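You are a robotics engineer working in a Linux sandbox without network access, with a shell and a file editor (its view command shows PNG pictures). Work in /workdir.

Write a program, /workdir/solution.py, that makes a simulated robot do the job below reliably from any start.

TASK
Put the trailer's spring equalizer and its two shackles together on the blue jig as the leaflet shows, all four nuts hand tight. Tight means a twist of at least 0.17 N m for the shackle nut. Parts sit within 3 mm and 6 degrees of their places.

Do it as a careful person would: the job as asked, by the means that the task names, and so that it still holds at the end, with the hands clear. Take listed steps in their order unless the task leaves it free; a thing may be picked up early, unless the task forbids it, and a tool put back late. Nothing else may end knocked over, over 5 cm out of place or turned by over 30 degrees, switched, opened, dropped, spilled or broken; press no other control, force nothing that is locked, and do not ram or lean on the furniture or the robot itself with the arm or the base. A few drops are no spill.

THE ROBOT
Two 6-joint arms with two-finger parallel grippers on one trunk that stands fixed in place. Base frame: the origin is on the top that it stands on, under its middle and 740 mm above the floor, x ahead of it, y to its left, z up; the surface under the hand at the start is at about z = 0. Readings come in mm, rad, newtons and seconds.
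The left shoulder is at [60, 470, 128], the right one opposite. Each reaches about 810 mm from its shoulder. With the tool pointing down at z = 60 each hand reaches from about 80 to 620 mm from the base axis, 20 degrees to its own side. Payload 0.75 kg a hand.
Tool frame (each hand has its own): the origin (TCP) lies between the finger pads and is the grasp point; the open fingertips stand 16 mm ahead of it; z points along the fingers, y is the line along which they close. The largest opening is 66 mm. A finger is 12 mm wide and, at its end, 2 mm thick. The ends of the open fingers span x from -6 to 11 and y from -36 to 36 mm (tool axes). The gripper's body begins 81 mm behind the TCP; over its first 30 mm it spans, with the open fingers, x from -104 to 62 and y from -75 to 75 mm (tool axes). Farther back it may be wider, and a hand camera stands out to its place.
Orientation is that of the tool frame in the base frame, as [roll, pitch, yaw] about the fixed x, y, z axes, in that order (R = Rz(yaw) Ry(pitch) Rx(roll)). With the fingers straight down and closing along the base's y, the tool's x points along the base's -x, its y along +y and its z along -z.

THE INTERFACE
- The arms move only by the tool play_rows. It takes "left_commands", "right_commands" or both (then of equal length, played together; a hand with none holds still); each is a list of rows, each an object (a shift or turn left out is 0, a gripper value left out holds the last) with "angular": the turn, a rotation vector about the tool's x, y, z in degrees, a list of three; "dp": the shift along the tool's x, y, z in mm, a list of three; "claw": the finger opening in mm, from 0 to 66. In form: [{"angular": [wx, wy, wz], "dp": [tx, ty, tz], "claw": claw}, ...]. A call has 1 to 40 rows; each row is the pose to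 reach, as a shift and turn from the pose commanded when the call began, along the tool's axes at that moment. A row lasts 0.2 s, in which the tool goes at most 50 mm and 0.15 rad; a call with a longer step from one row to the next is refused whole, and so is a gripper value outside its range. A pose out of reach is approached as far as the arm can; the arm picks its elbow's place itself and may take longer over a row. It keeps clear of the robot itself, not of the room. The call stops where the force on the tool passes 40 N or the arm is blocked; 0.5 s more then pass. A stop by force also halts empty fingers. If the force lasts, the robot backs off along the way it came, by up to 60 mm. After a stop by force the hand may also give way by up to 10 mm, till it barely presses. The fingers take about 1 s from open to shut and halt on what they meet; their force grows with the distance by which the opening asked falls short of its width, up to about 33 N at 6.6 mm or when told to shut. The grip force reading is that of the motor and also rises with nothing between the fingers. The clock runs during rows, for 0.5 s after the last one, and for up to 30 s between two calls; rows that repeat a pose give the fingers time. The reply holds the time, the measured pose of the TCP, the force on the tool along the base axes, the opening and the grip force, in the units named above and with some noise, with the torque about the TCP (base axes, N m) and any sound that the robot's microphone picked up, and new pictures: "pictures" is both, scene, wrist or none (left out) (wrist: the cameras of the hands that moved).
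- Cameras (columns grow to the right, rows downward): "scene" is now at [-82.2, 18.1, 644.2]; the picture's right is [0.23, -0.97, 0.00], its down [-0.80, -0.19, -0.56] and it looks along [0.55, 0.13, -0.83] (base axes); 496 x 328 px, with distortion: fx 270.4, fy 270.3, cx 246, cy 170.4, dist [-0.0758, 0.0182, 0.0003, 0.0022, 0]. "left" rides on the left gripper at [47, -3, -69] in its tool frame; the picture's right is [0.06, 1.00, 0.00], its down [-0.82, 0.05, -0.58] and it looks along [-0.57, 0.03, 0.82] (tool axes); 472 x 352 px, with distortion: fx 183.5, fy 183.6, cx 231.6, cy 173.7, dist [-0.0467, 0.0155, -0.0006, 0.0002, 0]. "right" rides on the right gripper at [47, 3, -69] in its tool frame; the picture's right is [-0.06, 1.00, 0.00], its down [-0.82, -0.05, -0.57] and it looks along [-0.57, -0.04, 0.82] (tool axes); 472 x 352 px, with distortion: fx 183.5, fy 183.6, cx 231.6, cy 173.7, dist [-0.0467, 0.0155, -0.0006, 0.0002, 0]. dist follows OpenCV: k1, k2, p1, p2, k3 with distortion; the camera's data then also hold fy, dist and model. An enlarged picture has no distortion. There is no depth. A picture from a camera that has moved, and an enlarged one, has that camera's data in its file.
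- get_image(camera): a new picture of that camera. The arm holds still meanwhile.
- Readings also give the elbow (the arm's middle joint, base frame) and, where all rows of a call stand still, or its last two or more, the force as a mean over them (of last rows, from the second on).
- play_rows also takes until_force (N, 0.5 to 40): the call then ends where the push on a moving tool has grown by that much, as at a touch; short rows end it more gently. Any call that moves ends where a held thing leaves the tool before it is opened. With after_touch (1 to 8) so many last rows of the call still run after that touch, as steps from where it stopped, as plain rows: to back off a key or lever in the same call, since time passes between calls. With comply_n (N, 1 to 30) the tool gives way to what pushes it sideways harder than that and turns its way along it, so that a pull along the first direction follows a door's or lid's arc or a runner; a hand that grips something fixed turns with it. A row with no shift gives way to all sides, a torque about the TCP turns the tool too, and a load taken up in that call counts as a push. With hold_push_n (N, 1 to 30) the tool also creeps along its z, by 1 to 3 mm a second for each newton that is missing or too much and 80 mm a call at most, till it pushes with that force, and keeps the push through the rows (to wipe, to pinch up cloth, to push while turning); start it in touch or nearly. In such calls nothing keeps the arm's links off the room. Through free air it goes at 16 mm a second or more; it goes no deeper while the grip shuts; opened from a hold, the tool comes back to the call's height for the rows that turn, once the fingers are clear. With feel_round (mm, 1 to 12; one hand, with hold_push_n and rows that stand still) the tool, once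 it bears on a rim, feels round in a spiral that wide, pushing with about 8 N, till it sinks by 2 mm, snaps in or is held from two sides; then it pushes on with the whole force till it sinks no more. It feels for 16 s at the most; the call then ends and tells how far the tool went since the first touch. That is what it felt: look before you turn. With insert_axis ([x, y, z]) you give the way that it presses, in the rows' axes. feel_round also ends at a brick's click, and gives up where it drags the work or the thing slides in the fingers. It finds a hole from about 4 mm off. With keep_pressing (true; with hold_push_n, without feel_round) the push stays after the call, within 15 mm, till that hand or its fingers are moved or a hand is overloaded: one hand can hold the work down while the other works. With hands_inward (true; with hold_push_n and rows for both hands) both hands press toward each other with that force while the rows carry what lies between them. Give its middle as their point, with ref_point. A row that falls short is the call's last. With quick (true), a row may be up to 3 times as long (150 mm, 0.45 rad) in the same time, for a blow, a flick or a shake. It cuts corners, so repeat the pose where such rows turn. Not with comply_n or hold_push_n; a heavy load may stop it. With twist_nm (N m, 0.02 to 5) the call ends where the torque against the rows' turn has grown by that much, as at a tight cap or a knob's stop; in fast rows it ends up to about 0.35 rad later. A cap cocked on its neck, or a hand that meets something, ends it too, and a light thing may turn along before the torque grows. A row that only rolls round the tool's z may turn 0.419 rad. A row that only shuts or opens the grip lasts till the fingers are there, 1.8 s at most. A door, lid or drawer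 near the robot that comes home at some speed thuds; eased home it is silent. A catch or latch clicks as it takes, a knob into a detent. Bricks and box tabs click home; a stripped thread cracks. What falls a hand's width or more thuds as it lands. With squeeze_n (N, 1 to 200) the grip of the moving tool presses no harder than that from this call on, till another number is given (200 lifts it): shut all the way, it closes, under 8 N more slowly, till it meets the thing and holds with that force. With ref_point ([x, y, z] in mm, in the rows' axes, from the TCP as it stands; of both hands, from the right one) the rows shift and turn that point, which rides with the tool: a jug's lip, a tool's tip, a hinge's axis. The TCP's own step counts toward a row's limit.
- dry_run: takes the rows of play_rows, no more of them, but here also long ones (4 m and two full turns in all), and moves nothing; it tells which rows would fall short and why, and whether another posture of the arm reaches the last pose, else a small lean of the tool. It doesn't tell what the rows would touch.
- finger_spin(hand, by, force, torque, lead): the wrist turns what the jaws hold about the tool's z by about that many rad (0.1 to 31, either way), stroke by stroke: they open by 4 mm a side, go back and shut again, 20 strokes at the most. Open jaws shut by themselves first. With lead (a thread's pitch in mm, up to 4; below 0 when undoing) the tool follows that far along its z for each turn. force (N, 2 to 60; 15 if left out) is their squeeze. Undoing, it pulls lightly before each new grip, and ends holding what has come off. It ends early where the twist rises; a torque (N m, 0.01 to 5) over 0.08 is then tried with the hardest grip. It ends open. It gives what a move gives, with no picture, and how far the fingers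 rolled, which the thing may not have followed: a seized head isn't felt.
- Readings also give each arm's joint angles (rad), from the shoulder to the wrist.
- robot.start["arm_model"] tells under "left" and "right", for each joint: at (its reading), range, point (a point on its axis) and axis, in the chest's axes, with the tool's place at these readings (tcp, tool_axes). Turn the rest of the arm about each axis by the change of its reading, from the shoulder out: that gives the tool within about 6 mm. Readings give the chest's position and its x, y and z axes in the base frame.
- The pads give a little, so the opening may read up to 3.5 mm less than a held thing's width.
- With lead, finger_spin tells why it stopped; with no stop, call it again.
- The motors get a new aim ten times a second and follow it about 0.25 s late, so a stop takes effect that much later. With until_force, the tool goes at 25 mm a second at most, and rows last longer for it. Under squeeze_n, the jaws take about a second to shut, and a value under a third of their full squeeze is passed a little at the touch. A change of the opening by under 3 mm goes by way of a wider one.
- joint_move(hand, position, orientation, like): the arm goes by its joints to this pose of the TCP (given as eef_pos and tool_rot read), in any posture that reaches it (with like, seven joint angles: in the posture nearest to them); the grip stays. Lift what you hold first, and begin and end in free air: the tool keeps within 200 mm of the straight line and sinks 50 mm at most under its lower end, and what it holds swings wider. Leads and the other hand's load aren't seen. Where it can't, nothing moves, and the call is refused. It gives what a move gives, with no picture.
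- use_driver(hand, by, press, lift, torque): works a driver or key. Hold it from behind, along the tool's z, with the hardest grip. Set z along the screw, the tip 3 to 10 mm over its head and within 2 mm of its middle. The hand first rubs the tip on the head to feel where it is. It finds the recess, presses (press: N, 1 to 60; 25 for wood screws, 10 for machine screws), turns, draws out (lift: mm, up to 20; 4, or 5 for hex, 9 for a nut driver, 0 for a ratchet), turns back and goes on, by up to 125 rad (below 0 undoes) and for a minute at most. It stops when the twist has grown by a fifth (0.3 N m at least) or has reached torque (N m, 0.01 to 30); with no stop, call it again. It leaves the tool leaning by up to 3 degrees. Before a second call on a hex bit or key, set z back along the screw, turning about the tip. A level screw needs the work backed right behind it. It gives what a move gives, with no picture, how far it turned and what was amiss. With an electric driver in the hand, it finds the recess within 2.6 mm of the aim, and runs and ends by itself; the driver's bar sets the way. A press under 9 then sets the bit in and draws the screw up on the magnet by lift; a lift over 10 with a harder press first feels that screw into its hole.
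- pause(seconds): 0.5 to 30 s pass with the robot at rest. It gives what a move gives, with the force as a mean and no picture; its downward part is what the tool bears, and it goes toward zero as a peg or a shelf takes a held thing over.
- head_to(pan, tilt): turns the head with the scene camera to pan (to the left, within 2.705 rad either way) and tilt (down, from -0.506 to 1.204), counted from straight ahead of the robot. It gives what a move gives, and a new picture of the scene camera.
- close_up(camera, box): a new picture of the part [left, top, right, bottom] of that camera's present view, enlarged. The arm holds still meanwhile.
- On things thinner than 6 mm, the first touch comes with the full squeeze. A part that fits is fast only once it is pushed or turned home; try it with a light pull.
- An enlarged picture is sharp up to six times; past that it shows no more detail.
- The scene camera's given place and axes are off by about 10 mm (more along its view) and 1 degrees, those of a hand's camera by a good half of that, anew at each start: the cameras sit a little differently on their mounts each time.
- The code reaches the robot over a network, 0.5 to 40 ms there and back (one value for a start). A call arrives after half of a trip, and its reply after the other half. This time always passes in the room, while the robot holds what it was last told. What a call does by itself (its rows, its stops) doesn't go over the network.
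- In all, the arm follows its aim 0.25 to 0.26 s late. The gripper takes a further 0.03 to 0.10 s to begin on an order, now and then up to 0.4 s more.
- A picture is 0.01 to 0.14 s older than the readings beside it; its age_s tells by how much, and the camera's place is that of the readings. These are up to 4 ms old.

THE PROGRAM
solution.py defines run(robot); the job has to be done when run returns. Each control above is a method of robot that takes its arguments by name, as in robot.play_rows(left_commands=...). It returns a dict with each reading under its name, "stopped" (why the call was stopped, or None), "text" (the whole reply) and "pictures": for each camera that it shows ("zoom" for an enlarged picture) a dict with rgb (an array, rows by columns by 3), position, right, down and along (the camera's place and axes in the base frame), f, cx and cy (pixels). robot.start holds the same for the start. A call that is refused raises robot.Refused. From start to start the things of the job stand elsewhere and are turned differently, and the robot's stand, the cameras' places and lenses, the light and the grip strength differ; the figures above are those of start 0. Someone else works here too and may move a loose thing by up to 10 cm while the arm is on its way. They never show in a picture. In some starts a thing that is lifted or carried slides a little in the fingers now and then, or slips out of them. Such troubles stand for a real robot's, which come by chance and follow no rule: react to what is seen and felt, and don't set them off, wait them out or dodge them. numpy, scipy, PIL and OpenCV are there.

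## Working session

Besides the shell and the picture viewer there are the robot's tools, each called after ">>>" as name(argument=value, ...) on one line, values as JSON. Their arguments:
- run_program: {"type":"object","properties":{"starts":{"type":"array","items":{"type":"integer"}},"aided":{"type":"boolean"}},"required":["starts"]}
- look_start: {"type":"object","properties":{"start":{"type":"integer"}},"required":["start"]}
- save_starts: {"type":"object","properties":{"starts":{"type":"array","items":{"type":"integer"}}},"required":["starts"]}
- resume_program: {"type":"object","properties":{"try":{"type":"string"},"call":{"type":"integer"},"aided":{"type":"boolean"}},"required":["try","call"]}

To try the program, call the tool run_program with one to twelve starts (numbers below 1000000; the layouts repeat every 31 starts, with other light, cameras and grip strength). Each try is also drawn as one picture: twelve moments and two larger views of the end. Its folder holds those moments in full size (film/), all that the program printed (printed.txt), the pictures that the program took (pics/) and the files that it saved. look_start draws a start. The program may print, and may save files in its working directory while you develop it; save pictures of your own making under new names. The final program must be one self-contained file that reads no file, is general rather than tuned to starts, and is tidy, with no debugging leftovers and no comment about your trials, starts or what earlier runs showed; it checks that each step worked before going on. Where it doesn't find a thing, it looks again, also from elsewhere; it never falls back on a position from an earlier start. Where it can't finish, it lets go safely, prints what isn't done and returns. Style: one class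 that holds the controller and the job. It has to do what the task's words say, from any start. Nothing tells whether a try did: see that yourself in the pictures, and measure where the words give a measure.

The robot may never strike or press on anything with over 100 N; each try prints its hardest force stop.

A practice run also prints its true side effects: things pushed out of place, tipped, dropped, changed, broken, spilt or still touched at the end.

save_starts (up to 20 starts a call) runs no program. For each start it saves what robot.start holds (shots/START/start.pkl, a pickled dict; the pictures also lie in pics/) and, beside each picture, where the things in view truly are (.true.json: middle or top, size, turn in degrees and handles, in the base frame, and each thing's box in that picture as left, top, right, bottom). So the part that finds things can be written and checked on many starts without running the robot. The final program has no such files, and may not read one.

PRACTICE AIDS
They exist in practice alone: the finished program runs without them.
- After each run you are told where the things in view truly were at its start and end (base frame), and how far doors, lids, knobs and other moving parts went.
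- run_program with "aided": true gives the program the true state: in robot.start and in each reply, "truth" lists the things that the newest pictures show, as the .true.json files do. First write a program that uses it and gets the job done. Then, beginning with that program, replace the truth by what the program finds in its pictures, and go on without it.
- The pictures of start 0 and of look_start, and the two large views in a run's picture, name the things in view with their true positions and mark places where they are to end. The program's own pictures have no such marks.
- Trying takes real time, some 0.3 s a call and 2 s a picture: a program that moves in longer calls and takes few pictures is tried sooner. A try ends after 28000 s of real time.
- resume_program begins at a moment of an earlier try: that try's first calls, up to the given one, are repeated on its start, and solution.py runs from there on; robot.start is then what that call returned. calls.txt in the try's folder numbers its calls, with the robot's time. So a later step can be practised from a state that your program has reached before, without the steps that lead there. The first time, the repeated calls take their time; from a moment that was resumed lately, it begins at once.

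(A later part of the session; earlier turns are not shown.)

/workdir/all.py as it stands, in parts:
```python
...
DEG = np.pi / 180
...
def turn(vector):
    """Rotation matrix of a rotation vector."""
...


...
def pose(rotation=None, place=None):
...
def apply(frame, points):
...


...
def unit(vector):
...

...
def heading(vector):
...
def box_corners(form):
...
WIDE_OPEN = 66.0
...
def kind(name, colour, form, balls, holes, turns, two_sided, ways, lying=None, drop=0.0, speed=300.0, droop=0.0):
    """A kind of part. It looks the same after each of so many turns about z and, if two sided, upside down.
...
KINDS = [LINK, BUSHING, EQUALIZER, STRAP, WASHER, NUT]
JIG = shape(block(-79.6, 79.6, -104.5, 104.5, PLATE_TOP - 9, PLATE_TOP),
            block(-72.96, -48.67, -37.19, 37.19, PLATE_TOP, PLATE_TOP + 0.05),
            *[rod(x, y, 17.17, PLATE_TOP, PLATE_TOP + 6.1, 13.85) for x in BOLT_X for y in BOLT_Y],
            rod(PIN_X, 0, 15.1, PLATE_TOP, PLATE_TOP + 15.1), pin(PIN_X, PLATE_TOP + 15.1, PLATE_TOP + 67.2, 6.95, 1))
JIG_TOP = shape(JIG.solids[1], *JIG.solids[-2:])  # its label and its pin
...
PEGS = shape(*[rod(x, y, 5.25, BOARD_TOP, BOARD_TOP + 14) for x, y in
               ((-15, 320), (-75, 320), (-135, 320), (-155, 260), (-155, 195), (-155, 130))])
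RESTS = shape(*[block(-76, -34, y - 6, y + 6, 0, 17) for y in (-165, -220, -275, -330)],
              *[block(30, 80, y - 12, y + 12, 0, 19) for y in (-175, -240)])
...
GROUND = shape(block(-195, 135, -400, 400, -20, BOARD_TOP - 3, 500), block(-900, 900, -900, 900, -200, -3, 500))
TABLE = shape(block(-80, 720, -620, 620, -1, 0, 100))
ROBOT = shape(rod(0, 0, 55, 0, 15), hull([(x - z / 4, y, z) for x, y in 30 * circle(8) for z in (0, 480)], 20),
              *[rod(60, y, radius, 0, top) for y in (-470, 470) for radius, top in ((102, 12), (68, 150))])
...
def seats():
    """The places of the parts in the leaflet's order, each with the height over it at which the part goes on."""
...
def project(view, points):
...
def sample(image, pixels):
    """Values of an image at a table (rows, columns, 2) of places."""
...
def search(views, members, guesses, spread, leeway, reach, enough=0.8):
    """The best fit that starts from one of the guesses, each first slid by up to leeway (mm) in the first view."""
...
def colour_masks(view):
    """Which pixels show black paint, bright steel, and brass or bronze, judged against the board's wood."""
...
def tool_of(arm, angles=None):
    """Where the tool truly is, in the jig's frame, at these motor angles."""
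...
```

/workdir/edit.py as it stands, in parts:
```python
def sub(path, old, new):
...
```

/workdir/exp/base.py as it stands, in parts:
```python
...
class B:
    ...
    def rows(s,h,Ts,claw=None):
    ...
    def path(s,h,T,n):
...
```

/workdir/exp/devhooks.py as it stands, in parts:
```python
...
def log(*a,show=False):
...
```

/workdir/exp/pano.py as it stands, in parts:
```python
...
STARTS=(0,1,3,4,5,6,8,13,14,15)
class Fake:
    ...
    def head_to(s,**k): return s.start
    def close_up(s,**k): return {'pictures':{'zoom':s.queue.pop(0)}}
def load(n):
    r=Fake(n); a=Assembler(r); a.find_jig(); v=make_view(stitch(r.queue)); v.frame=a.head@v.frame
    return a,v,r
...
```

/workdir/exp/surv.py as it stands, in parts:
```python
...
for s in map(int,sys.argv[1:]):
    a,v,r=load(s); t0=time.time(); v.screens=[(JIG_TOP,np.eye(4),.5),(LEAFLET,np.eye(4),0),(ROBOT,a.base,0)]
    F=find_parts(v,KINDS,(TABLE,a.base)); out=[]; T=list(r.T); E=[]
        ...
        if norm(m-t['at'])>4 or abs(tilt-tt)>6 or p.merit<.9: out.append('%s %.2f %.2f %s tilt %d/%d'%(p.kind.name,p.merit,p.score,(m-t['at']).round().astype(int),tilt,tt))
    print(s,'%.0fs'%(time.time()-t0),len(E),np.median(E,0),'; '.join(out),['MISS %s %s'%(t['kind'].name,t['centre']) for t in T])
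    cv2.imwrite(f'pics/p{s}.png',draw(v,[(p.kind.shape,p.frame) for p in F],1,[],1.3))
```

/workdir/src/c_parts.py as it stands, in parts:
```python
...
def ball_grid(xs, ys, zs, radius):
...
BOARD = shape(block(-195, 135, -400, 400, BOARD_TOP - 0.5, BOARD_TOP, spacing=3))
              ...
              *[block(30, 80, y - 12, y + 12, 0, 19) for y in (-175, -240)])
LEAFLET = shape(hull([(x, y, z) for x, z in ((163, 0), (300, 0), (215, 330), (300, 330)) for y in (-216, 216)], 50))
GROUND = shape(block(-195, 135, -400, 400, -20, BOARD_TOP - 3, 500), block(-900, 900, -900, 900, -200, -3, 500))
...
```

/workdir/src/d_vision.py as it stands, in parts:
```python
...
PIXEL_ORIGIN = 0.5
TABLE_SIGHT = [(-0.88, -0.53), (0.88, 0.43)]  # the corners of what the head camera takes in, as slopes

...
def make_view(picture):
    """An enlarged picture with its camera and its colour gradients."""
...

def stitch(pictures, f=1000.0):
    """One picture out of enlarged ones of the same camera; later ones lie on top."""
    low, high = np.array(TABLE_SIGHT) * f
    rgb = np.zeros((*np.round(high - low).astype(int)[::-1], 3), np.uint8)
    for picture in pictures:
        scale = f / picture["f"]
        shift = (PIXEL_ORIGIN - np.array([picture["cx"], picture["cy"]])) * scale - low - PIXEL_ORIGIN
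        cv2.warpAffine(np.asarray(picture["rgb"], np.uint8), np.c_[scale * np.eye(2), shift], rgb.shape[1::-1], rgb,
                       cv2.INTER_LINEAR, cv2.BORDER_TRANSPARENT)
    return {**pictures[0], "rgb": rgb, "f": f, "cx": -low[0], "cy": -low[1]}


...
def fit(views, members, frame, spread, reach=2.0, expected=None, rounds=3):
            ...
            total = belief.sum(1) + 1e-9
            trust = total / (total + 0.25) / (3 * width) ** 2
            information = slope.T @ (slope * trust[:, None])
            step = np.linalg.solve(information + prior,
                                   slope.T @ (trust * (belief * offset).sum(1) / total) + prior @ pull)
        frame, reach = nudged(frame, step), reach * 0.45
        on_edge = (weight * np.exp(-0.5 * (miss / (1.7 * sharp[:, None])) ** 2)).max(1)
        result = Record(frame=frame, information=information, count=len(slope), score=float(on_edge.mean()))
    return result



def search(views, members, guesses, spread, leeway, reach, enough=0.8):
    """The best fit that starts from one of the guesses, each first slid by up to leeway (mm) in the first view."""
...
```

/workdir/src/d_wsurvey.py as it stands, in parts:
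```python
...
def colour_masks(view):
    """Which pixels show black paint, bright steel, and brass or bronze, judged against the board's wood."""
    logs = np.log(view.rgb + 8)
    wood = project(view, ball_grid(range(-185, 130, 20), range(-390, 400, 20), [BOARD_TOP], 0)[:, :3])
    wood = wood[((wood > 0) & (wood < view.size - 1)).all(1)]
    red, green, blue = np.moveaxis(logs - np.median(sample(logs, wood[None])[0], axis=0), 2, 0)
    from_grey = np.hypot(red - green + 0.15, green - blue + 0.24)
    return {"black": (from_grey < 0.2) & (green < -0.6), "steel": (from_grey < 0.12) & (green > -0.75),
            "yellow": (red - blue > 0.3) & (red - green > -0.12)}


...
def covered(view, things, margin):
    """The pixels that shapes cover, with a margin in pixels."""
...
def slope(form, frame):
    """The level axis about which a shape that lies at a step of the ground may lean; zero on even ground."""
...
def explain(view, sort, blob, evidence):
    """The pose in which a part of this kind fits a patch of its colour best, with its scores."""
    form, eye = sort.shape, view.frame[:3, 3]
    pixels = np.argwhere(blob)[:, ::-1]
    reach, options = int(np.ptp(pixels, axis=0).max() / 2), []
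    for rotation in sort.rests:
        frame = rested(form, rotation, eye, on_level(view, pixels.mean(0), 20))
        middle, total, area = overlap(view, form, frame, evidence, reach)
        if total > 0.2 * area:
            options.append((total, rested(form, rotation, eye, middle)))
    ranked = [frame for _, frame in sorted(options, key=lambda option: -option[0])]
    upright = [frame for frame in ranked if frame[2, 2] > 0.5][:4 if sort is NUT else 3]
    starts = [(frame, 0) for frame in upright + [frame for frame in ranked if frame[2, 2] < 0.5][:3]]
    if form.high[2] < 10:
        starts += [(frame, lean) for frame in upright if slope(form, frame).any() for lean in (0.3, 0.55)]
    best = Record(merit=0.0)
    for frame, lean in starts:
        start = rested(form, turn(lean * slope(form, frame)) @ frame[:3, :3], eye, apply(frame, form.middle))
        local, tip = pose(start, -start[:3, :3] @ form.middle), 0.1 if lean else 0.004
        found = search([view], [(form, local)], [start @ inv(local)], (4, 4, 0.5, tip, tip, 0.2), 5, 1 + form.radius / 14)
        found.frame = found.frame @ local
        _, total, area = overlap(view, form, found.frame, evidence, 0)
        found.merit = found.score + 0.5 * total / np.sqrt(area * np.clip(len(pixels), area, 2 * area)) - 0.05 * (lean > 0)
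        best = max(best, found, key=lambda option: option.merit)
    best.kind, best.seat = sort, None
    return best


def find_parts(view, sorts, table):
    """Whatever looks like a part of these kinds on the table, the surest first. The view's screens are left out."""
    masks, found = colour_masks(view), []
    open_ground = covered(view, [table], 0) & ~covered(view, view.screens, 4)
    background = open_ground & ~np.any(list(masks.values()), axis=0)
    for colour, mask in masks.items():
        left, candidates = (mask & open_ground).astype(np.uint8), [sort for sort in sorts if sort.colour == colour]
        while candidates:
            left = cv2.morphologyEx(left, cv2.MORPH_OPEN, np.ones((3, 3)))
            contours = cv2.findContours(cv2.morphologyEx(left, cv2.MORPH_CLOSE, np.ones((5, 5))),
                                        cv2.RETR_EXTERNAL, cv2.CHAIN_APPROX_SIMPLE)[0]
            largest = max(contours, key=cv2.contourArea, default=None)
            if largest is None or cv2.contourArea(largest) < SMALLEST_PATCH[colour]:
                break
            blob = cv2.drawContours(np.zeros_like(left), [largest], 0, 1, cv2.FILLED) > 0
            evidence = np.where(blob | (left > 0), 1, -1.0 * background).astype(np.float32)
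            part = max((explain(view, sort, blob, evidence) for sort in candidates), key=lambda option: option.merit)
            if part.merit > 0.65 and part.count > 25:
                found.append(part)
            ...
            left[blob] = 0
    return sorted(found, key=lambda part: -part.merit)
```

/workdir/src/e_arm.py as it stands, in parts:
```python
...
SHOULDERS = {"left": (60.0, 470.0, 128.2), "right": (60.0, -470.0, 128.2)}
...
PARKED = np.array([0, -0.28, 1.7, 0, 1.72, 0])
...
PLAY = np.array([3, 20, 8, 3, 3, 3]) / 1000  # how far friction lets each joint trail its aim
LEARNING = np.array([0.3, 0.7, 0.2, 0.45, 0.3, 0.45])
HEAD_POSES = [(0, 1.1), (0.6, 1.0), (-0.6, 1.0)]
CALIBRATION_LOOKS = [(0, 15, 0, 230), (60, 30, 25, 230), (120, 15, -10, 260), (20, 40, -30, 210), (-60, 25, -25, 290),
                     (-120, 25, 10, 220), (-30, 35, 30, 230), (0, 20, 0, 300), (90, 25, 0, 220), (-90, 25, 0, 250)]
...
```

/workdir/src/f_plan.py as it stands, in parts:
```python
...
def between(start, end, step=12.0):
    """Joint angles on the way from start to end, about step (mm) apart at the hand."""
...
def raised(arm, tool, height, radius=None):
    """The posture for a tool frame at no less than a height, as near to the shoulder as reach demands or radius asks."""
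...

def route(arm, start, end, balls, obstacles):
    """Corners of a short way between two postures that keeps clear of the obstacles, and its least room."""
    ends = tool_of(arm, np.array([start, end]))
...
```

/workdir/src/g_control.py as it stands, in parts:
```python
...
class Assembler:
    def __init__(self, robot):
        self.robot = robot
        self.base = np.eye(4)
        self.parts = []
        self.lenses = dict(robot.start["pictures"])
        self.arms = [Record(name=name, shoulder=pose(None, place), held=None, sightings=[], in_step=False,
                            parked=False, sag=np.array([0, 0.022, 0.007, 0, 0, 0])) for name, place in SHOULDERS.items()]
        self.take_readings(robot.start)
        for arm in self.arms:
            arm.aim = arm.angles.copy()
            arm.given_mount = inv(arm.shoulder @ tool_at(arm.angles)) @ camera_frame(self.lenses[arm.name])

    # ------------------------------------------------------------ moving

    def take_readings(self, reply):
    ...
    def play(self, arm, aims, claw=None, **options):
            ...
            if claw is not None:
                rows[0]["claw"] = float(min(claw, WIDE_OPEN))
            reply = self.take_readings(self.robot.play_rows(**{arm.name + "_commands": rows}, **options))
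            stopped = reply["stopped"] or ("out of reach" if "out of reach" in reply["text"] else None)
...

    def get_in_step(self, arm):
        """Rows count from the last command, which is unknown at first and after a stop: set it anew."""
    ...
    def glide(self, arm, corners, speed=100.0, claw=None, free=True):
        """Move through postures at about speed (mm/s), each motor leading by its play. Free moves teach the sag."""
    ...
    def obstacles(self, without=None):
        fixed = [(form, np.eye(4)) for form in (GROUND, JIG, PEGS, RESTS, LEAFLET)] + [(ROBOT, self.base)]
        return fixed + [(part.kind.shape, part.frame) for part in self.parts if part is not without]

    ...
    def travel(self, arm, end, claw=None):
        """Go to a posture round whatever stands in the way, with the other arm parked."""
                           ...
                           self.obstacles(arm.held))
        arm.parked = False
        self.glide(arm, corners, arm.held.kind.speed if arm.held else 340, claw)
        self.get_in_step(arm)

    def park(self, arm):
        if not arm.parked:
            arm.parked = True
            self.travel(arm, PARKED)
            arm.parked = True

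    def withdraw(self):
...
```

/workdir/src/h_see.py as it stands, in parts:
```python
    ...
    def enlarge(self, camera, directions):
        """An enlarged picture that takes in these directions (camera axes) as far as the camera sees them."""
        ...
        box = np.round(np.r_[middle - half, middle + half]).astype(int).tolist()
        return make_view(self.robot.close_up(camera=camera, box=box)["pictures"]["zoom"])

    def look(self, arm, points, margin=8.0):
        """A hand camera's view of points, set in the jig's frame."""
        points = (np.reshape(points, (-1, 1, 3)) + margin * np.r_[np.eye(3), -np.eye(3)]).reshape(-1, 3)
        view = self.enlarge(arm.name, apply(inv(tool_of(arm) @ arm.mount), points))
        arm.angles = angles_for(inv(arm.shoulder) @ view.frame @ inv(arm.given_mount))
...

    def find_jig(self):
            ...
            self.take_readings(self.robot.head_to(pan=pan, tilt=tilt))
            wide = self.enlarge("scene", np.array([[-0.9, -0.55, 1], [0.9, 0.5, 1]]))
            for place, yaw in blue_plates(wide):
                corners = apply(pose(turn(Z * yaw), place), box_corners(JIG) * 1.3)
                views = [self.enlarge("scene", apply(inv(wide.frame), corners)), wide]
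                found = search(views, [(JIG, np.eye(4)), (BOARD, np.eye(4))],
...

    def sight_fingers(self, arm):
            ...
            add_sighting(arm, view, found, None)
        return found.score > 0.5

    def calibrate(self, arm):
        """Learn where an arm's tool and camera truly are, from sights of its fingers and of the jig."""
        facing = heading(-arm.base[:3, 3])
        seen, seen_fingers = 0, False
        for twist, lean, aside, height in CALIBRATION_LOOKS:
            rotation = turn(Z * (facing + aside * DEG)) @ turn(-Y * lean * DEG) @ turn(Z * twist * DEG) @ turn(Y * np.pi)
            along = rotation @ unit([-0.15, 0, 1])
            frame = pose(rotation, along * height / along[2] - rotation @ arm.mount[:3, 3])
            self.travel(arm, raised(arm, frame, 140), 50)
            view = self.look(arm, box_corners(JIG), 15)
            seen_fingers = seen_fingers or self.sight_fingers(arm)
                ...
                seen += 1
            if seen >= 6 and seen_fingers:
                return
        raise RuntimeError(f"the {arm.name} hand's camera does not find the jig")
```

View /workdir/pics/a.png

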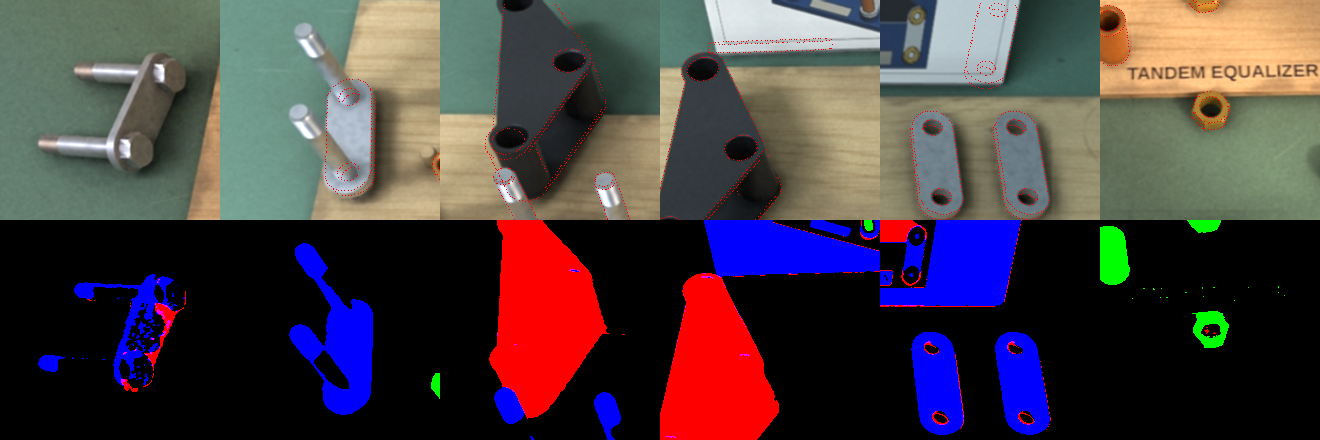

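View /workdir/pics/p8.png

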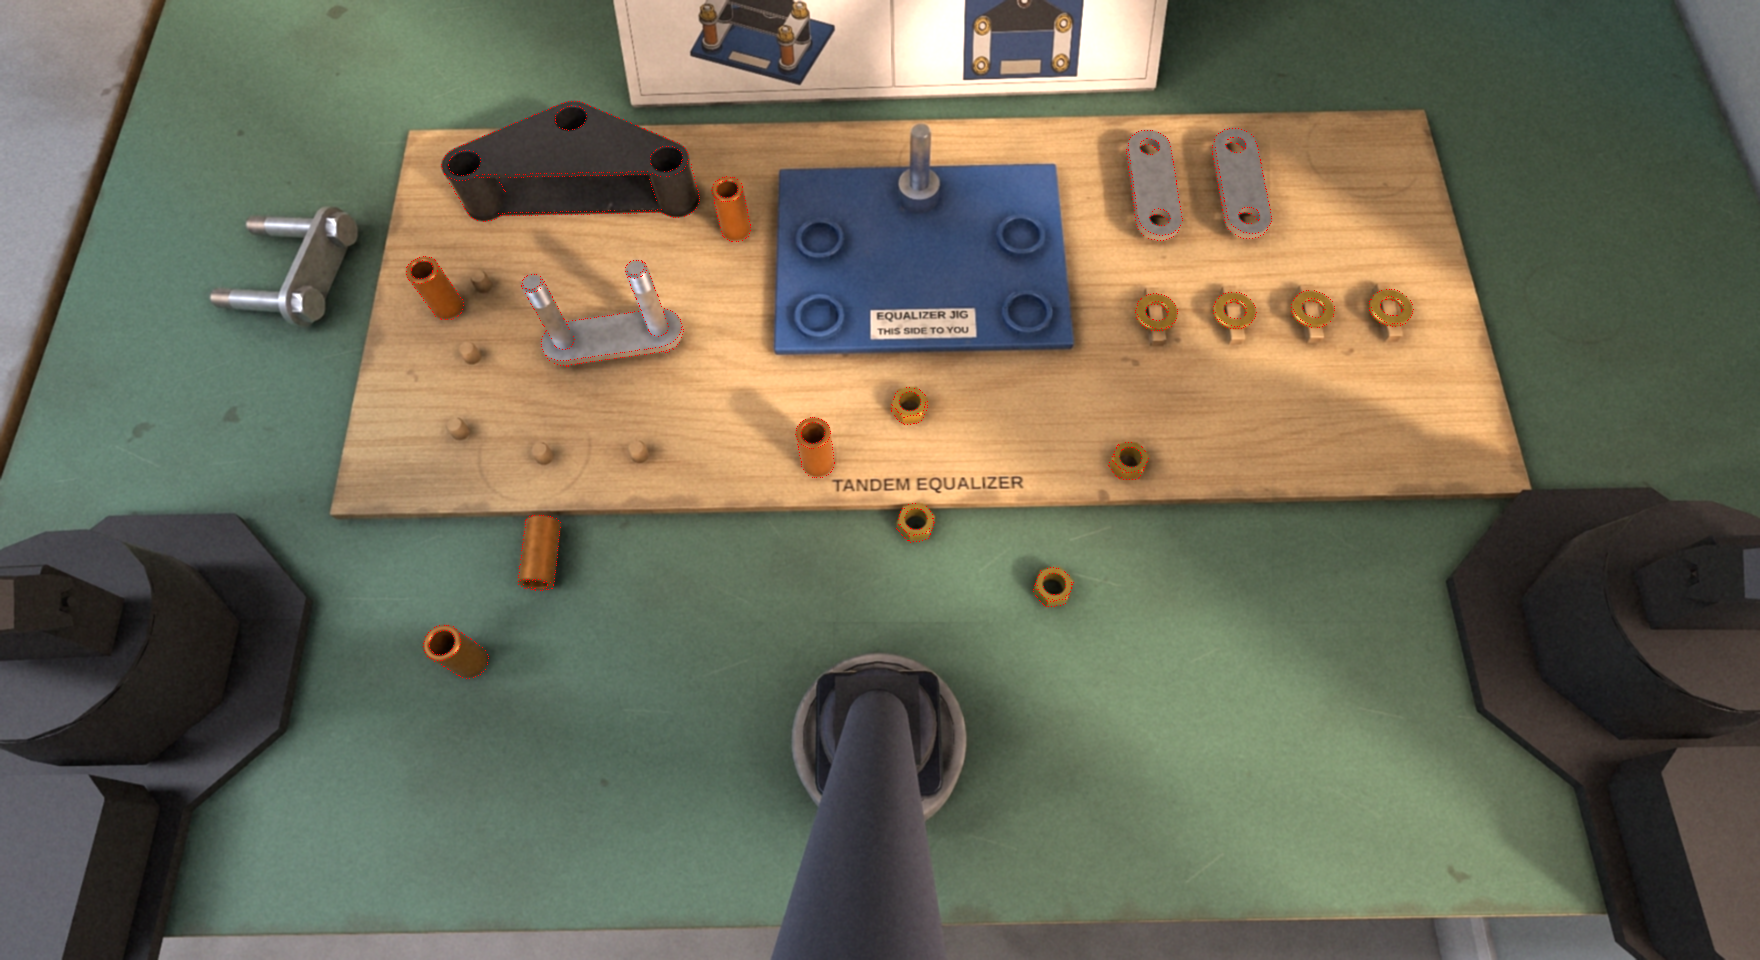

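```bash
cd /workdir && cat > exp/leaf.py <<'EOF'
from pano import *
fs=[]
for s in STARTS:
    a,v,r=load(s); M=colour_masks(v)
    L=np.log(v.rgb+8)
    # top view of the ground beyond the board
    xs=np.arange(420,100,-1.5); ys=np.arange(480,-480,-1.5)
    P=np.stack(np.broadcast_arrays(xs[:,None],ys[None],0.),-1)
    im=sample(v.rgb,project(v,P))[...,::-1].clip(0,255).astype(np.uint8).copy()
    for x in (150,200,250): im[int((420-x)/1.5),::4]=(0,0,255)
    for y in (-300,-200,0,200,300): im[::4,int((480-y)/1.5)]=(0,0,255)
    cv2.putText(im,'%d %s'%(s,r.J[:2].round()),(3,14),0,.5,(255,0,255),1); fs.append(im)
cv2.imwrite('pics/a.png',np.concatenate([np.concatenate(fs[:5]),np.concatenate(fs[5:])],1))
EOF
./py exp/leaf.py
```

```text
(no output)
```

View /workdir/pics/a.png

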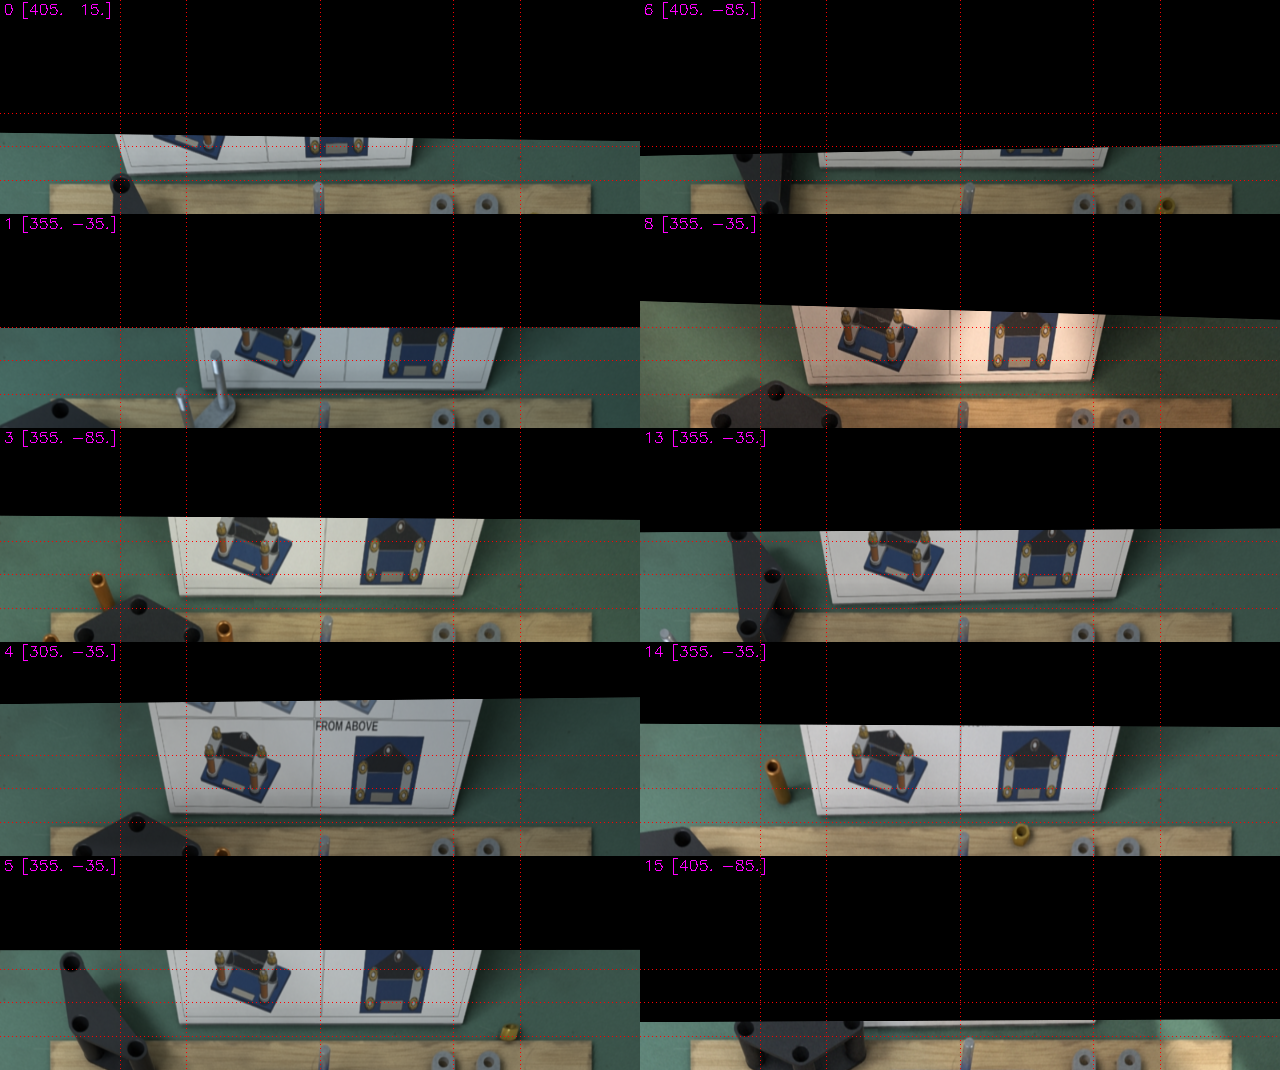

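```bash
cd /workdir && for d in runs/021_* runs/004_* runs/011_*; do echo $d $(find $d -type f -printf '%TH:%TM:%.2TS\n' | sort | sed -n '1p;$p') $(tail -1 $d/calls.txt | cut -c1-60); done; cat exp/t5.py; cat dev.py; ls runs/021_start0
```

```text
runs/021_start0 00:00:00 18:11:52 19 15.5 s close_up
runs/021_start1 00:00:00 18:11:56 19 16.3 s close_up
runs/021_start13 00:00:00 18:12:23 19 13.4 s close_up
runs/021_start14 00:00:00 18:11:50 19 15.3 s close_up
runs/021_start15 00:00:00 18:12:29 19 16.1 s close_up
runs/021_start3 00:00:00 18:11:49 19 13.0 s close_up
runs/021_start4 00:00:00 18:12:29 19 16.4 s close_up
runs/021_start5 00:00:00 18:12:29 19 14.9 s close_up
runs/021_start6 00:00:00 18:13:00 19 16.3 s close_up
runs/021_start8 00:00:00 18:13:00 19 16.0 s close_up
runs/004_start1 00:00:00 14:24:33 8 4.7 s close_up
runs/004_start5 00:00:00 14:24:34 8 4.6 s close_up
runs/004_start7 00:00:00 14:24:33 8 4.3 s close_up
runs/004_start8 00:00:00 14:24:34 8 4.9 s close_up
runs/011_start4 00:00:00 15:55:08 54 98.3 s play_rows
runs/011_start7 00:00:00 15:55:15 53 98.3 s play_rows
def run(robot):
    robot=Spy(robot); a=Assembler(robot); a.withdraw(); P=[]; T=[]
    old=a.enlarge
    def enl(c,d):
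        v=old(c,d); P.append(STATE.last['pictures']['zoom']); T.extend(STATE.last.get('truth',[])); return v
    a.enlarge=enl
    try: a.find_jig()
    except RuntimeError: print('no jig')
    for u,v in product(range(4),range(3)):
        a.enlarge('scene',np.array([[-.88+.43*u,-.53+.31*v,1],[-.41+.43*u,-.19+.31*v,1]]))
    pickle.dump((P,T,a.lenses),open('data.pkl','wb'))
import glob,pickle,time,sys
_src=''.join(open(f).read() for f in sorted(glob.glob('/workdir/src/[a-y]_*.py')))
exec(compile(_src,'/workdir/all.py','exec')); open('/workdir/all.py','w').write(_src)
from mont import mont
np.set_printoptions(precision=2,suppress=True,linewidth=170)
def draw(view,items,scale=2,screens=None,gain=1.0):
    im=cv2.resize(np.clip(view.rgb[...,::-1]*gain,0,255).astype(np.uint8),None,fx=scale,fy=scale,interpolation=cv2.INTER_CUBIC)
    for k,(form,fr,*col) in enumerate(items):
        _,px,_=outline(view,form,fr,view.screens if screens is None else screens)
        for u,v in (px+0.5)*scale-0.5:
            im[int(round(v)),int(round(u))]=col[0] if col else (0,0,255)
    return im
def shape_ba(make,par,obs,iters=5,reach=1.5,fixed=(),spread=(5,5,5,.05,.05,.05),verbose=True,psig=1.0):
    """obs: list of Record(views, frame); make(**par)->shape. Edge counts must not depend on par: nearest-sample matching is used."""
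    from scipy.spatial import cKDTree
    names=[k for k in par if k not in fixed]
    for it in range(iters):
        S=make(**par); Ss=[make(**{**par,k:par[k]+0.01}) for k in names]
        D=[]
        for s2 in Ss:
            if len(s2.edges)==len(S.edges): D.append((s2.edges[:,:3]-S.edges[:,:3])/0.01)
            else:
                j=cKDTree(np.c_[s2.edges[:,:3],s2.edges[:,3:]*20]).query(np.c_[S.edges[:,:3],S.edges[:,3:]*20])[1]
                d=s2.edges[j,:3]-S.edges[:,:3]; d-=S.edges[:,3:6]*np.sum(d*S.edges[:,3:6],1)[:,None]; D.append(d/0.01)
        D=np.array(D); tree=cKDTree(S.edges[:,:3])
        H=np.eye(len(names))/psig**2; g=np.zeros(len(names)); sc=[]
        for o in obs:
            r=fit(o.views,[(S,np.eye(4))],o.frame,getattr(o,'spread',spread),reach,rounds=2,expected=getattr(o,'expected',None)); o.frame=r.frame; o.score=r.score; sc.append(r.score)
            A=np.zeros((6+len(names),)*2); b=np.zeros(6+len(names)); A[:6,:6]=np.diag(1/np.square(getattr(o,'spread',spread)))
            if hasattr(o,'expected'): b[:6]=A[:6,:6]@gap(o.frame,o.expected)
            for v in o.views:
                P,px,n=outline(v,S,o.frame,v.screens)
                if len(P)<5: continue
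                scale=v.f/((P-v.frame[:3,3])@v.frame[:3,2])
                sl=np.c_[n,-np.sum(n*(px-v.centre),1)/v.f]@v.frame[:3,:3].T*scale[:,None]
                idx=tree.query(apply(inv(o.frame),P))[1]
                J=np.c_[sl,np.cross(P-o.frame[:3,3],sl),np.einsum('kij,ij->ik',D[:,idx],sl@o.frame[:3,:3])]
                span=np.clip(reach*np.median(scale),2.5,30)
                off,w=edges_near(v,px,n,span); wd=np.maximum(span*0.35,np.maximum(.6,.12*scale))
                be=w*np.exp(-.5*(off/wd[:,None])**2); tot=be.sum(1)+1e-9; tr=tot/(tot+.25)/(3*wd)**2
                A+=J.T@(J*tr[:,None]); b+=J.T@(tr*(be*off).sum(1)/tot)
            K=A[6:,:6]@inv(A[:6,:6]); H+=A[6:,6:]-K@A[:6,6:]; g+=b[6:]-K@b[:6]
        d=np.linalg.solve(H,g)*1.3
        for k,x in zip(names,d): par[k]+=x
    if verbose: print('score %.2f'%np.mean(sc),{k:(round(float(par[k]),2),round(float(s),2)) for k,s in zip(names,np.sqrt(np.diag(inv(H))))})
    return par
calls.txt
data.pkl
film
film.png
fit
log.txt
pics
printed.txt
solution.py
```

```bash
cd /workdir && cat edit.py && cat > /tmp/e1.py <<'EOF'
import sys; sys.path.insert(0,'/workdir')
from edit import *
sub('src/c_parts.py','for x, z in ((163, 0), (300, 0), (215, 330), (300, 330)) for y in (-216, 216)','for x, z in ((155, 0), (300, 0), (207, 330), (300, 330)) for y in (-221, 221)')
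sub('src/d_vision.py','[(-0.88, -0.53), (0.88, 0.43)]  # the corners of what the head camera takes in, as slopes','np.array([(-0.88, -0.62), (0.88, 0.43)])  # the corners of a panorama, as slopes')
sub('src/d_vision.py','def stitch(pictures, f=1000.0):','def stitch(pictures, f):')
sub('src/d_vision.py','np.array(TABLE_SIGHT) * f','TABLE_SIGHT * f')
sub('src/d_vision.py','    return result\n\n\n\ndef search','    return result\n\n\ndef search')
sub('src/d_wsurvey.py','''    return {"black": (from_grey < 0.2) & (green < -0.6), "steel": (from_grey < 0.12) & (green > -0.75),
            "yellow": (red - blue > 0.3) & (red - green > -0.12)}
''','''    mirrors_wood = (red - green > -0.22) & (abs(red - blue + 0.1) < 0.3) & ~covered(view, [(BOARD, np.eye(4))], 14)
    return {"black": (from_grey < 0.2) & (green < -0.6), "steel": ((from_grey < 0.12) | mirrors_wood) & (green > -0.75),
            "yellow": (red - blue > 0.3) & (red - green > -0.12)}


def find_leaflet(view):
    """The frame of the leaflet: where the ground behind the board looks bright over its whole width."""
    places = ball_grid(range(172, 200, 4), range(-400, 401, 2), [0], 0)[:, :3].reshape(7, -1, 3)
    bright = np.log(np.median(sample(view.rgb, project(view, places))[..., 0], axis=0) + 30)
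    sums = np.convolve(bright, np.ones(213), "same")
    return pose(None, places[0, sums.argmax()] * Y)
''')
sub('src/d_wsurvey.py','''    if form.high[2] < 10:
        starts += [(frame, lean) for frame in upright if slope(form, frame).any() for lean in (0.3, 0.55)]
''','''    starts += [(frame, rise / form.radius) for frame, _ in starts if slope(form, frame).any() for rise in (5, 10)]
''')
sub('src/h_see.py','return make_view(self.robot.close_up(camera=camera, box=box)["pictures"]["zoom"])','''return self.robot.close_up(camera=camera, box=box)["pictures"]["zoom"]

    def panorama(self, camera, f):
        """A wide and sharp view, put together from enlarged pictures."""
        tile = np.ptp(TABLE_SIGHT, axis=0) / (4, 3)
        boxes = [TABLE_SIGHT[0] + tile * np.add(corner, [[-0.04], [1.04]]) for corner in product(range(4), range(3))]
        return make_view(stitch([self.enlarge(camera, np.c_[box, [1, 1]]) for box in [TABLE_SIGHT] + boxes], f))''')
sub('src/h_see.py','view = self.enlarge(arm.name, apply(inv(tool_of(arm) @ arm.mount), points))','view = make_view(self.enlarge(arm.name, apply(inv(tool_of(arm) @ arm.mount), points)))')
sub('src/h_see.py','wide = self.enlarge("scene", np.array([[-0.9, -0.55, 1], [0.9, 0.5, 1]]))','wide = make_view(self.enlarge("scene", np.c_[TABLE_SIGHT, [1, 1]]))')
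sub('src/h_see.py','views = [self.enlarge("scene", apply(inv(wide.frame), corners)), wide]','views = [make_view(self.enlarge("scene", apply(inv(wide.frame), corners))), wide]')
sub('exp/pano.py','stitch(r.queue)','stitch(r.queue,1000)')
sub('exp/surv.py','(LEAFLET,np.eye(4),0)','(LEAFLET,find_leaflet(v),0)')
sub('exp/surv.py',"print(s,","print(s,find_leaflet(v)[1,3],")
EOF
python3 /tmp/e1.py && (./py exp/surv.py 0 1 3 4 5 > /tmp/s1.txt 2>&1 & ./py exp/surv.py 6 8 13 14 15 > /tmp/s2.txt 2>&1; wait; cat /tmp/s1.txt /tmp/s2.txt)
```

```text
def sub(path, old, new):
    path='/workdir/'+path; s=open(path).read(); assert s.count(old)==1,(path,old,s.count(old)); open(path,'w').write(s.replace(old,new))
def between(path, a, b, new):
    path='/workdir/'+path; s=open(path).read(); i=s.index(a); j=s.index(b,i) if b else len(s); open(path,'w').write(s[:i]+new+s[j:])
0 84.0 10s 18 [0.69 1.2 ]  []
1 -34.0 15s 17 [0.79 1.17] FALSE strap 1.03 0.74 [446 128  15] ['MISS link [441.0, 128.0, 51.0]']
3 0.0 11s 18 [0.6  1.19]  []
4 16.0 10s 18 [0.53 1.21]  []
5 0.0 10s 18 [0.9 1.2]  []
6 0.0 12s 18 [0.99 1.2 ]  []
8 14.0 7s 18 [0.66 1.16] link 0.89 0.76 [1 1 0] tilt 82/82 []
13 -18.0 10s 18 [0.88 1.18]  []
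14 6.0 10s 18 [0.7  1.17]  []
15 12.0 13s 18 [0.76 1.16]  []
```

```bash
cd /workdir && cat > /tmp/e2.py <<'EOF'
import sys; sys.path.insert(0,'/workdir')
from edit import *
# ---- control
sub('src/g_control.py','''        self.base = np.eye(4)
        self.parts = []
''','''        self.base = self.head = self.leaflet = np.eye(4)
        self.seats, self.parts, self.empty_places = seats(), [], []
        self.surveyed = False
''')
sub('src/g_control.py','''        self.arms = [Record(name=name, shoulder=pose(None, place), held=None, sightings=[], in_step=False,
                            parked=False, sag=np.array([0, 0.022, 0.007, 0, 0, 0])) for name, place in SHOULDERS.items()]
''','''        self.arms = [Record(name=name, shoulder=pose(None, place), sag=np.array(USUAL_SAG), held=None, sightings=[],
                            calibrated=False, in_step=False, parked=False, shut=False)
                     for name, place in SHOULDERS.items()]
''')
sub('src/e_arm.py','LEARNING =','USUAL_SAG = (0, 0.022, 0.007, 0, 0, 0)\nLEARNING =')
sub('src/g_control.py','''                rows[0]["claw"] = float(min(claw, WIDE_OPEN))
''','''                rows[0]["claw"], arm.shut = float(min(claw, WIDE_OPEN)), claw == 0
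''')
sub('src/g_control.py','''        fixed = [(form, np.eye(4)) for form in (GROUND, JIG, PEGS, RESTS, LEAFLET)] + [(ROBOT, self.base)]
''','''        fixed = [(form, np.eye(4)) for form in (GROUND, JIG, PEGS, RESTS)] + [(LEAFLET, self.leaflet), (ROBOT, self.base)]
''')
sub('src/g_control.py','''        arm.parked = False
        self.glide(arm, corners, arm.held.kind.speed if arm.held else 340, claw)
        self.get_in_step(arm)

    def park(self, arm):
        if not arm.parked:
            arm.parked = True
            self.travel(arm, PARKED)
            arm.parked = True
''','''        arm.parked = False
        self.glide(arm, corners, arm.held.kind.speed if arm.held else 340, claw)
        self.get_in_step(arm)

    def park(self, arm):
        if not arm.parked:
            self.travel(arm, PARKED)
            arm.parked = True
''')
sub('src/g_control.py','''        for arm in self.arms:
            self.glide(arm, [np.r_[arm.angles[0], PARKED[1:5], arm.angles[5]], PARKED], 260, WIDE_OPEN, free=False)
            self.get_in_step(arm)
            arm.parked = True
''','''        for arm in self.arms:
            self.glide(arm, [np.r_[arm.angles[0], PARKED[1:5], arm.angles[5]], PARKED], 260, WIDE_OPEN, free=False)
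            self.get_in_step(arm)
            arm.parked = True
''')
# ---- see
sub('src/f_plan.py','def route(','''def vantage(arm, point, height, twist=0, lean=0, aside=0):
    """The tool frame from which the hand's camera sees a point from a height over it (angles in degrees)."""
    facing = heading(point - arm.base[:3, 3]) + aside * DEG
    rotation = turn(Z * facing) @ turn(-Y * lean * DEG) @ turn(Z * twist * DEG) @ turn(Y * np.pi)
    along = rotation @ unit([-0.15, 0, 1])
    return pose(rotation, point + along * height / along[2] - rotation @ arm.mount[:3, 3])


def route(''')
between('src/h_see.py','        facing = heading(-arm.base[:3, 3])','            view = self.look(arm, box_corners(JIG), 15)','''        seen, seen_fingers = 0, False
        for twist, lean, aside, height in CALIBRATION_LOOKS:
            self.travel(arm, raised(arm, vantage(arm, np.zeros(3), height, twist, lean, aside), 140), 50)
''')
sub('src/h_see.py','''            if seen >= 6 and seen_fingers:
                return
''','''            if seen >= 6 and seen_fingers:
                arm.calibrated = True
                return
''')
open('/workdir/src/h_see.py','a').write('''
    def table_views(self):
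        """Ever more views of the table: from the head, then from the hands."""
        for arm in self.arms:
            self.park(arm)
        for pan, tilt in HEAD_POSES:
            self.take_readings(self.robot.head_to(pan=pan, tilt=tilt))
            view = self.panorama("scene", 1000)
            view.frame, view.screens = self.head @ view.frame, [(p.kind.shape, p.frame, 0.5) for p in self.parts]
            found = search([view], [(JIG, np.eye(4)), (BOARD, np.eye(4))], [np.eye(4)], (8, 8, 8, 0.02, 0.02, 0.02), 20, 6)
            if found.score > 0.4:
                view.frame = inv(found.frame) @ view.frame
            if not pan:
                self.leaflet = find_leaflet(view)
            yield view
        for arm, x in product(self.arms, (0, -240)):
            if arm.calibrated:
                self.travel(arm, raised(arm, vantage(arm, np.array([x, arm.base[1, 3] / 3, 0]), 330), 260), WIDE_OPEN)
                view = self.panorama(arm.name, 600)
                view.frame = tool_of(arm) @ arm.mount
                yield view

    def missing(self, sort):
        return sum(seat.kind is sort for seat in self.seats) - sum(part.kind is sort for part in self.parts)

    def survey(self):
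        """Find the loose parts anew, in as many views as it takes."""
        self.parts = [part for part in self.parts if part.seat or self.seat_under(part)]
        for view in self.table_views():
            for _ in range(2):
                view.screens = [(JIG_TOP, np.eye(4), 0.5), (LEAFLET, self.leaflet, 0), (ROBOT, self.base, 0)]
                view.screens += [(part.kind.shape, part.frame, 0.5) for part in self.parts]
                found = find_parts(view, [sort for sort in KINDS if self.missing(sort)], (TABLE, self.base))
                for part in found:
                    part.merit -= 0.15 * sum(norm(part.frame[:3, 3] - place) < 15 for place in self.empty_places)
                for part in sorted(found, key=lambda option: -option.merit):
                    if part.merit > 0.75 and self.missing(part.kind):
                        self.parts.append(Record(kind=part.kind, frame=part.frame, seat=None, tight=False))
            if len(self.parts) == len(self.seats):
                break
        self.surveyed = True
''')
sub('src/d_wsurvey.py','    best.kind, best.seat = sort, None\n','    best.kind = sort\n')
sub('src/d_wsurvey.py','    return sorted(found, key=lambda part: -part.merit)','    return found')
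sub('src/d_wsurvey.py','on the table, the surest first. The','on the table. The')
EOF
python3 /tmp/e2.py && grep -n "fit#" runs/016_start7/log.txt runs/017_start7/log.txt runs/018_start7/log.txt runs/012_start7/log.txt | awk '{print $5,$6,$7}' | sort | awk '{a[$1]=a[$1]" "$2"/"$3} END{for(k in a) print k, a[k]}' | cut -c1-700; cat runs/018_start7/printed.txt | head -20 | cut -c1-200
```

```text
calibrate<w  0.59/827 0.69/1089 0.71/1028 0.72/979 0.75/954 0.76/1048 0.77/1007 0.77/874 0.80/764 0.81/648 0.83/722 0.84/717
sight_fingers<calibrate  0.77/281 0.92/256
measure_held<sight_seat  0.71/127 0.71/136 0.72/436 0.75/475 0.76/153 0.77/127 0.77/131 0.79/131 0.80/242 0.86/233 0.87/139 0.88/134 0.88/137 0.88/160 0.94/132
measure_held<pick  0.55/439 0.72/472 0.73/128 0.73/137 0.74/127 0.75/127 0.76/126 0.77/128 0.77/153 0.79/129 0.84/231 0.84/251 0.85/234 0.88/150 0.89/137 0.90/135 0.91/134 0.93/137
find_jig<run  0.74/1848
measure_held<put_down  0.75/129 0.76/128 0.87/233
measure<put_on  0.69/432 0.71/173 0.72/394 0.80/111 0.80/66 0.82/78 0.83/76 0.84/64 0.84/66 0.84/90 0.86/62 0.87/174 0.93/144 0.97/136
measure<pick  0.64/137 0.66/135 0.66/143 0.67/142 0.70/142 0.70/148 0.70/432 0.72/416 0.83/199 0.84/168 0.86/166 0.86/167 0.86/172 0.88/173 0.89/306 0.90/222 0.90/253 0.91/247 0.91/257
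sight_seat<run  0.94/180
sight_seat<put_on  0.71/301 0.72/410 0.76/245 0.85/124 0.85/149 0.88/199 0.88/93 0.91/221 0.94/103 0.94/54 0.95/225 0.96/263 0.98/79 0.99/71
measure<sight_seat  0.61/152 0.69/126 0.70/143 0.70/98 0.71/112 0.75/190 0.77/100 0.77/99 0.78/199 0.83/89 0.90/29
measure_held<rep  0.71/135 0.74/134 0.75/134 0.75/135
measure_held<slip_over  0.73/87 0.75/104 0.76/88 0.78/79 0.82/150 0.88/151 0.88/161 0.92/168
  43  571.5 DONE strap [ 0.4 -0.1  0.5  0.0 -0.2  0.7] (array([-23.0,  73.0,  81.0]), 91.0, 0)
  66  607.3 DONE washer [-0.0  1.8  0.1  0.2 -0.2  0.2] (array([ 10.0, -72.0,  86.0]), -121.0, 0)
  92  643.6 DONE washer [-0.2  1.2 -0.3  0.1 -0.3  0.3] (array([-56.0, -72.0,  86.0]), -120.0, 0)
 137  725.1 DONE washer [-0.8  0.4  0.2  0.2 -0.4  0.6] (array([  9.0,  75.0,  86.0]), -45.0, 0)
 186  809.1 DONE washer [-0.5  0.2 -0.2  0.1 -0.2  0.5] (array([-57.0,  74.0,  86.0]), 16.0, 0)
 204  837.8 inhand [-1.1 -0.0 11.6] [  0.6  -0.3 -57.3] [  9.9 -72.4  94.1]
 206  839.5 landed [ 7.0] roll -2.25 lag [  1.0   2.5 -19.9  -2.2  10.6   3.8] M -0.01 w 21.10 [ 10.0 -73.0 102.0] 1
 208  841.4 spun [ 6.6] roll -0.54 lag [ -2.6   1.4 -18.8   2.4   7.1   8.2] M 0.05 w 21.10 [ 10.0 -72.0 101.0] 0
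 210  843.1 spun [ 6.6] roll 1.17 lag [-2.6 -6.7 -4.9  2.2 -6.4 14.3] M 0.06 w 21.10 [ 10.0 -73.0 101.0] 1
 212  845.0 spun [ 6.2] roll 2.88 lag [ 1.1 -5.1 -9.4 -2.5 -1.2 15.7] M 0.06 w 21.10 [ 10.0 -74.0 101.0] 2
```

```bash
cd /workdir && grep -n "def " src/h_see.py src/f_plan.py && grep -n "shut\|USUAL_SAG" src/*.py | cut -c1-150
```

```text
src/h_see.py:4:    def enlarge(self, camera, directions):
src/h_see.py:15:    def panorama(self, camera, f):
src/h_see.py:21:    def look(self, arm, points, margin=8.0):
src/h_see.py:30:    def find_jig(self):
src/h_see.py:50:    def sight_fingers(self, arm):
src/h_see.py:60:    def calibrate(self, arm):
src/h_see.py:80:    def table_views(self):
src/h_see.py:101:    def missing(self, sort):
src/h_see.py:104:    def survey(self):
src/f_plan.py:5:def clearance(obstacles, frames, balls):
src/f_plan.py:18:def carried(balls, frame):
src/f_plan.py:22:def between(start, end, step=12.0):
src/f_plan.py:28:def raised(arm, tool, height, radius=None):
src/f_plan.py:38:def vantage(arm, point, height, twist=0, lean=0, aside=0):
src/f_plan.py:46:def route(arm, start, end, balls, obstacles):
src/e_arm.py:13:USUAL_SAG = (0, 0.022, 0.007, 0, 0, 0)
src/g_control.py:12:        self.arms = [Record(name=name, shoulder=pose(None, place), sag=np.array(USUAL_SAG), held=None, sightings=[],
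src/g_control.py:13:                            calibrated=False, in_step=False, parked=False, shut=False)
src/g_control.py:36:                rows[0]["claw"], arm.shut = float(min(claw, WIDE_OPEN)), claw == 0
src/g_control.py:117:        """Open or shut the fingers while the arm relaxes where it is."""
```

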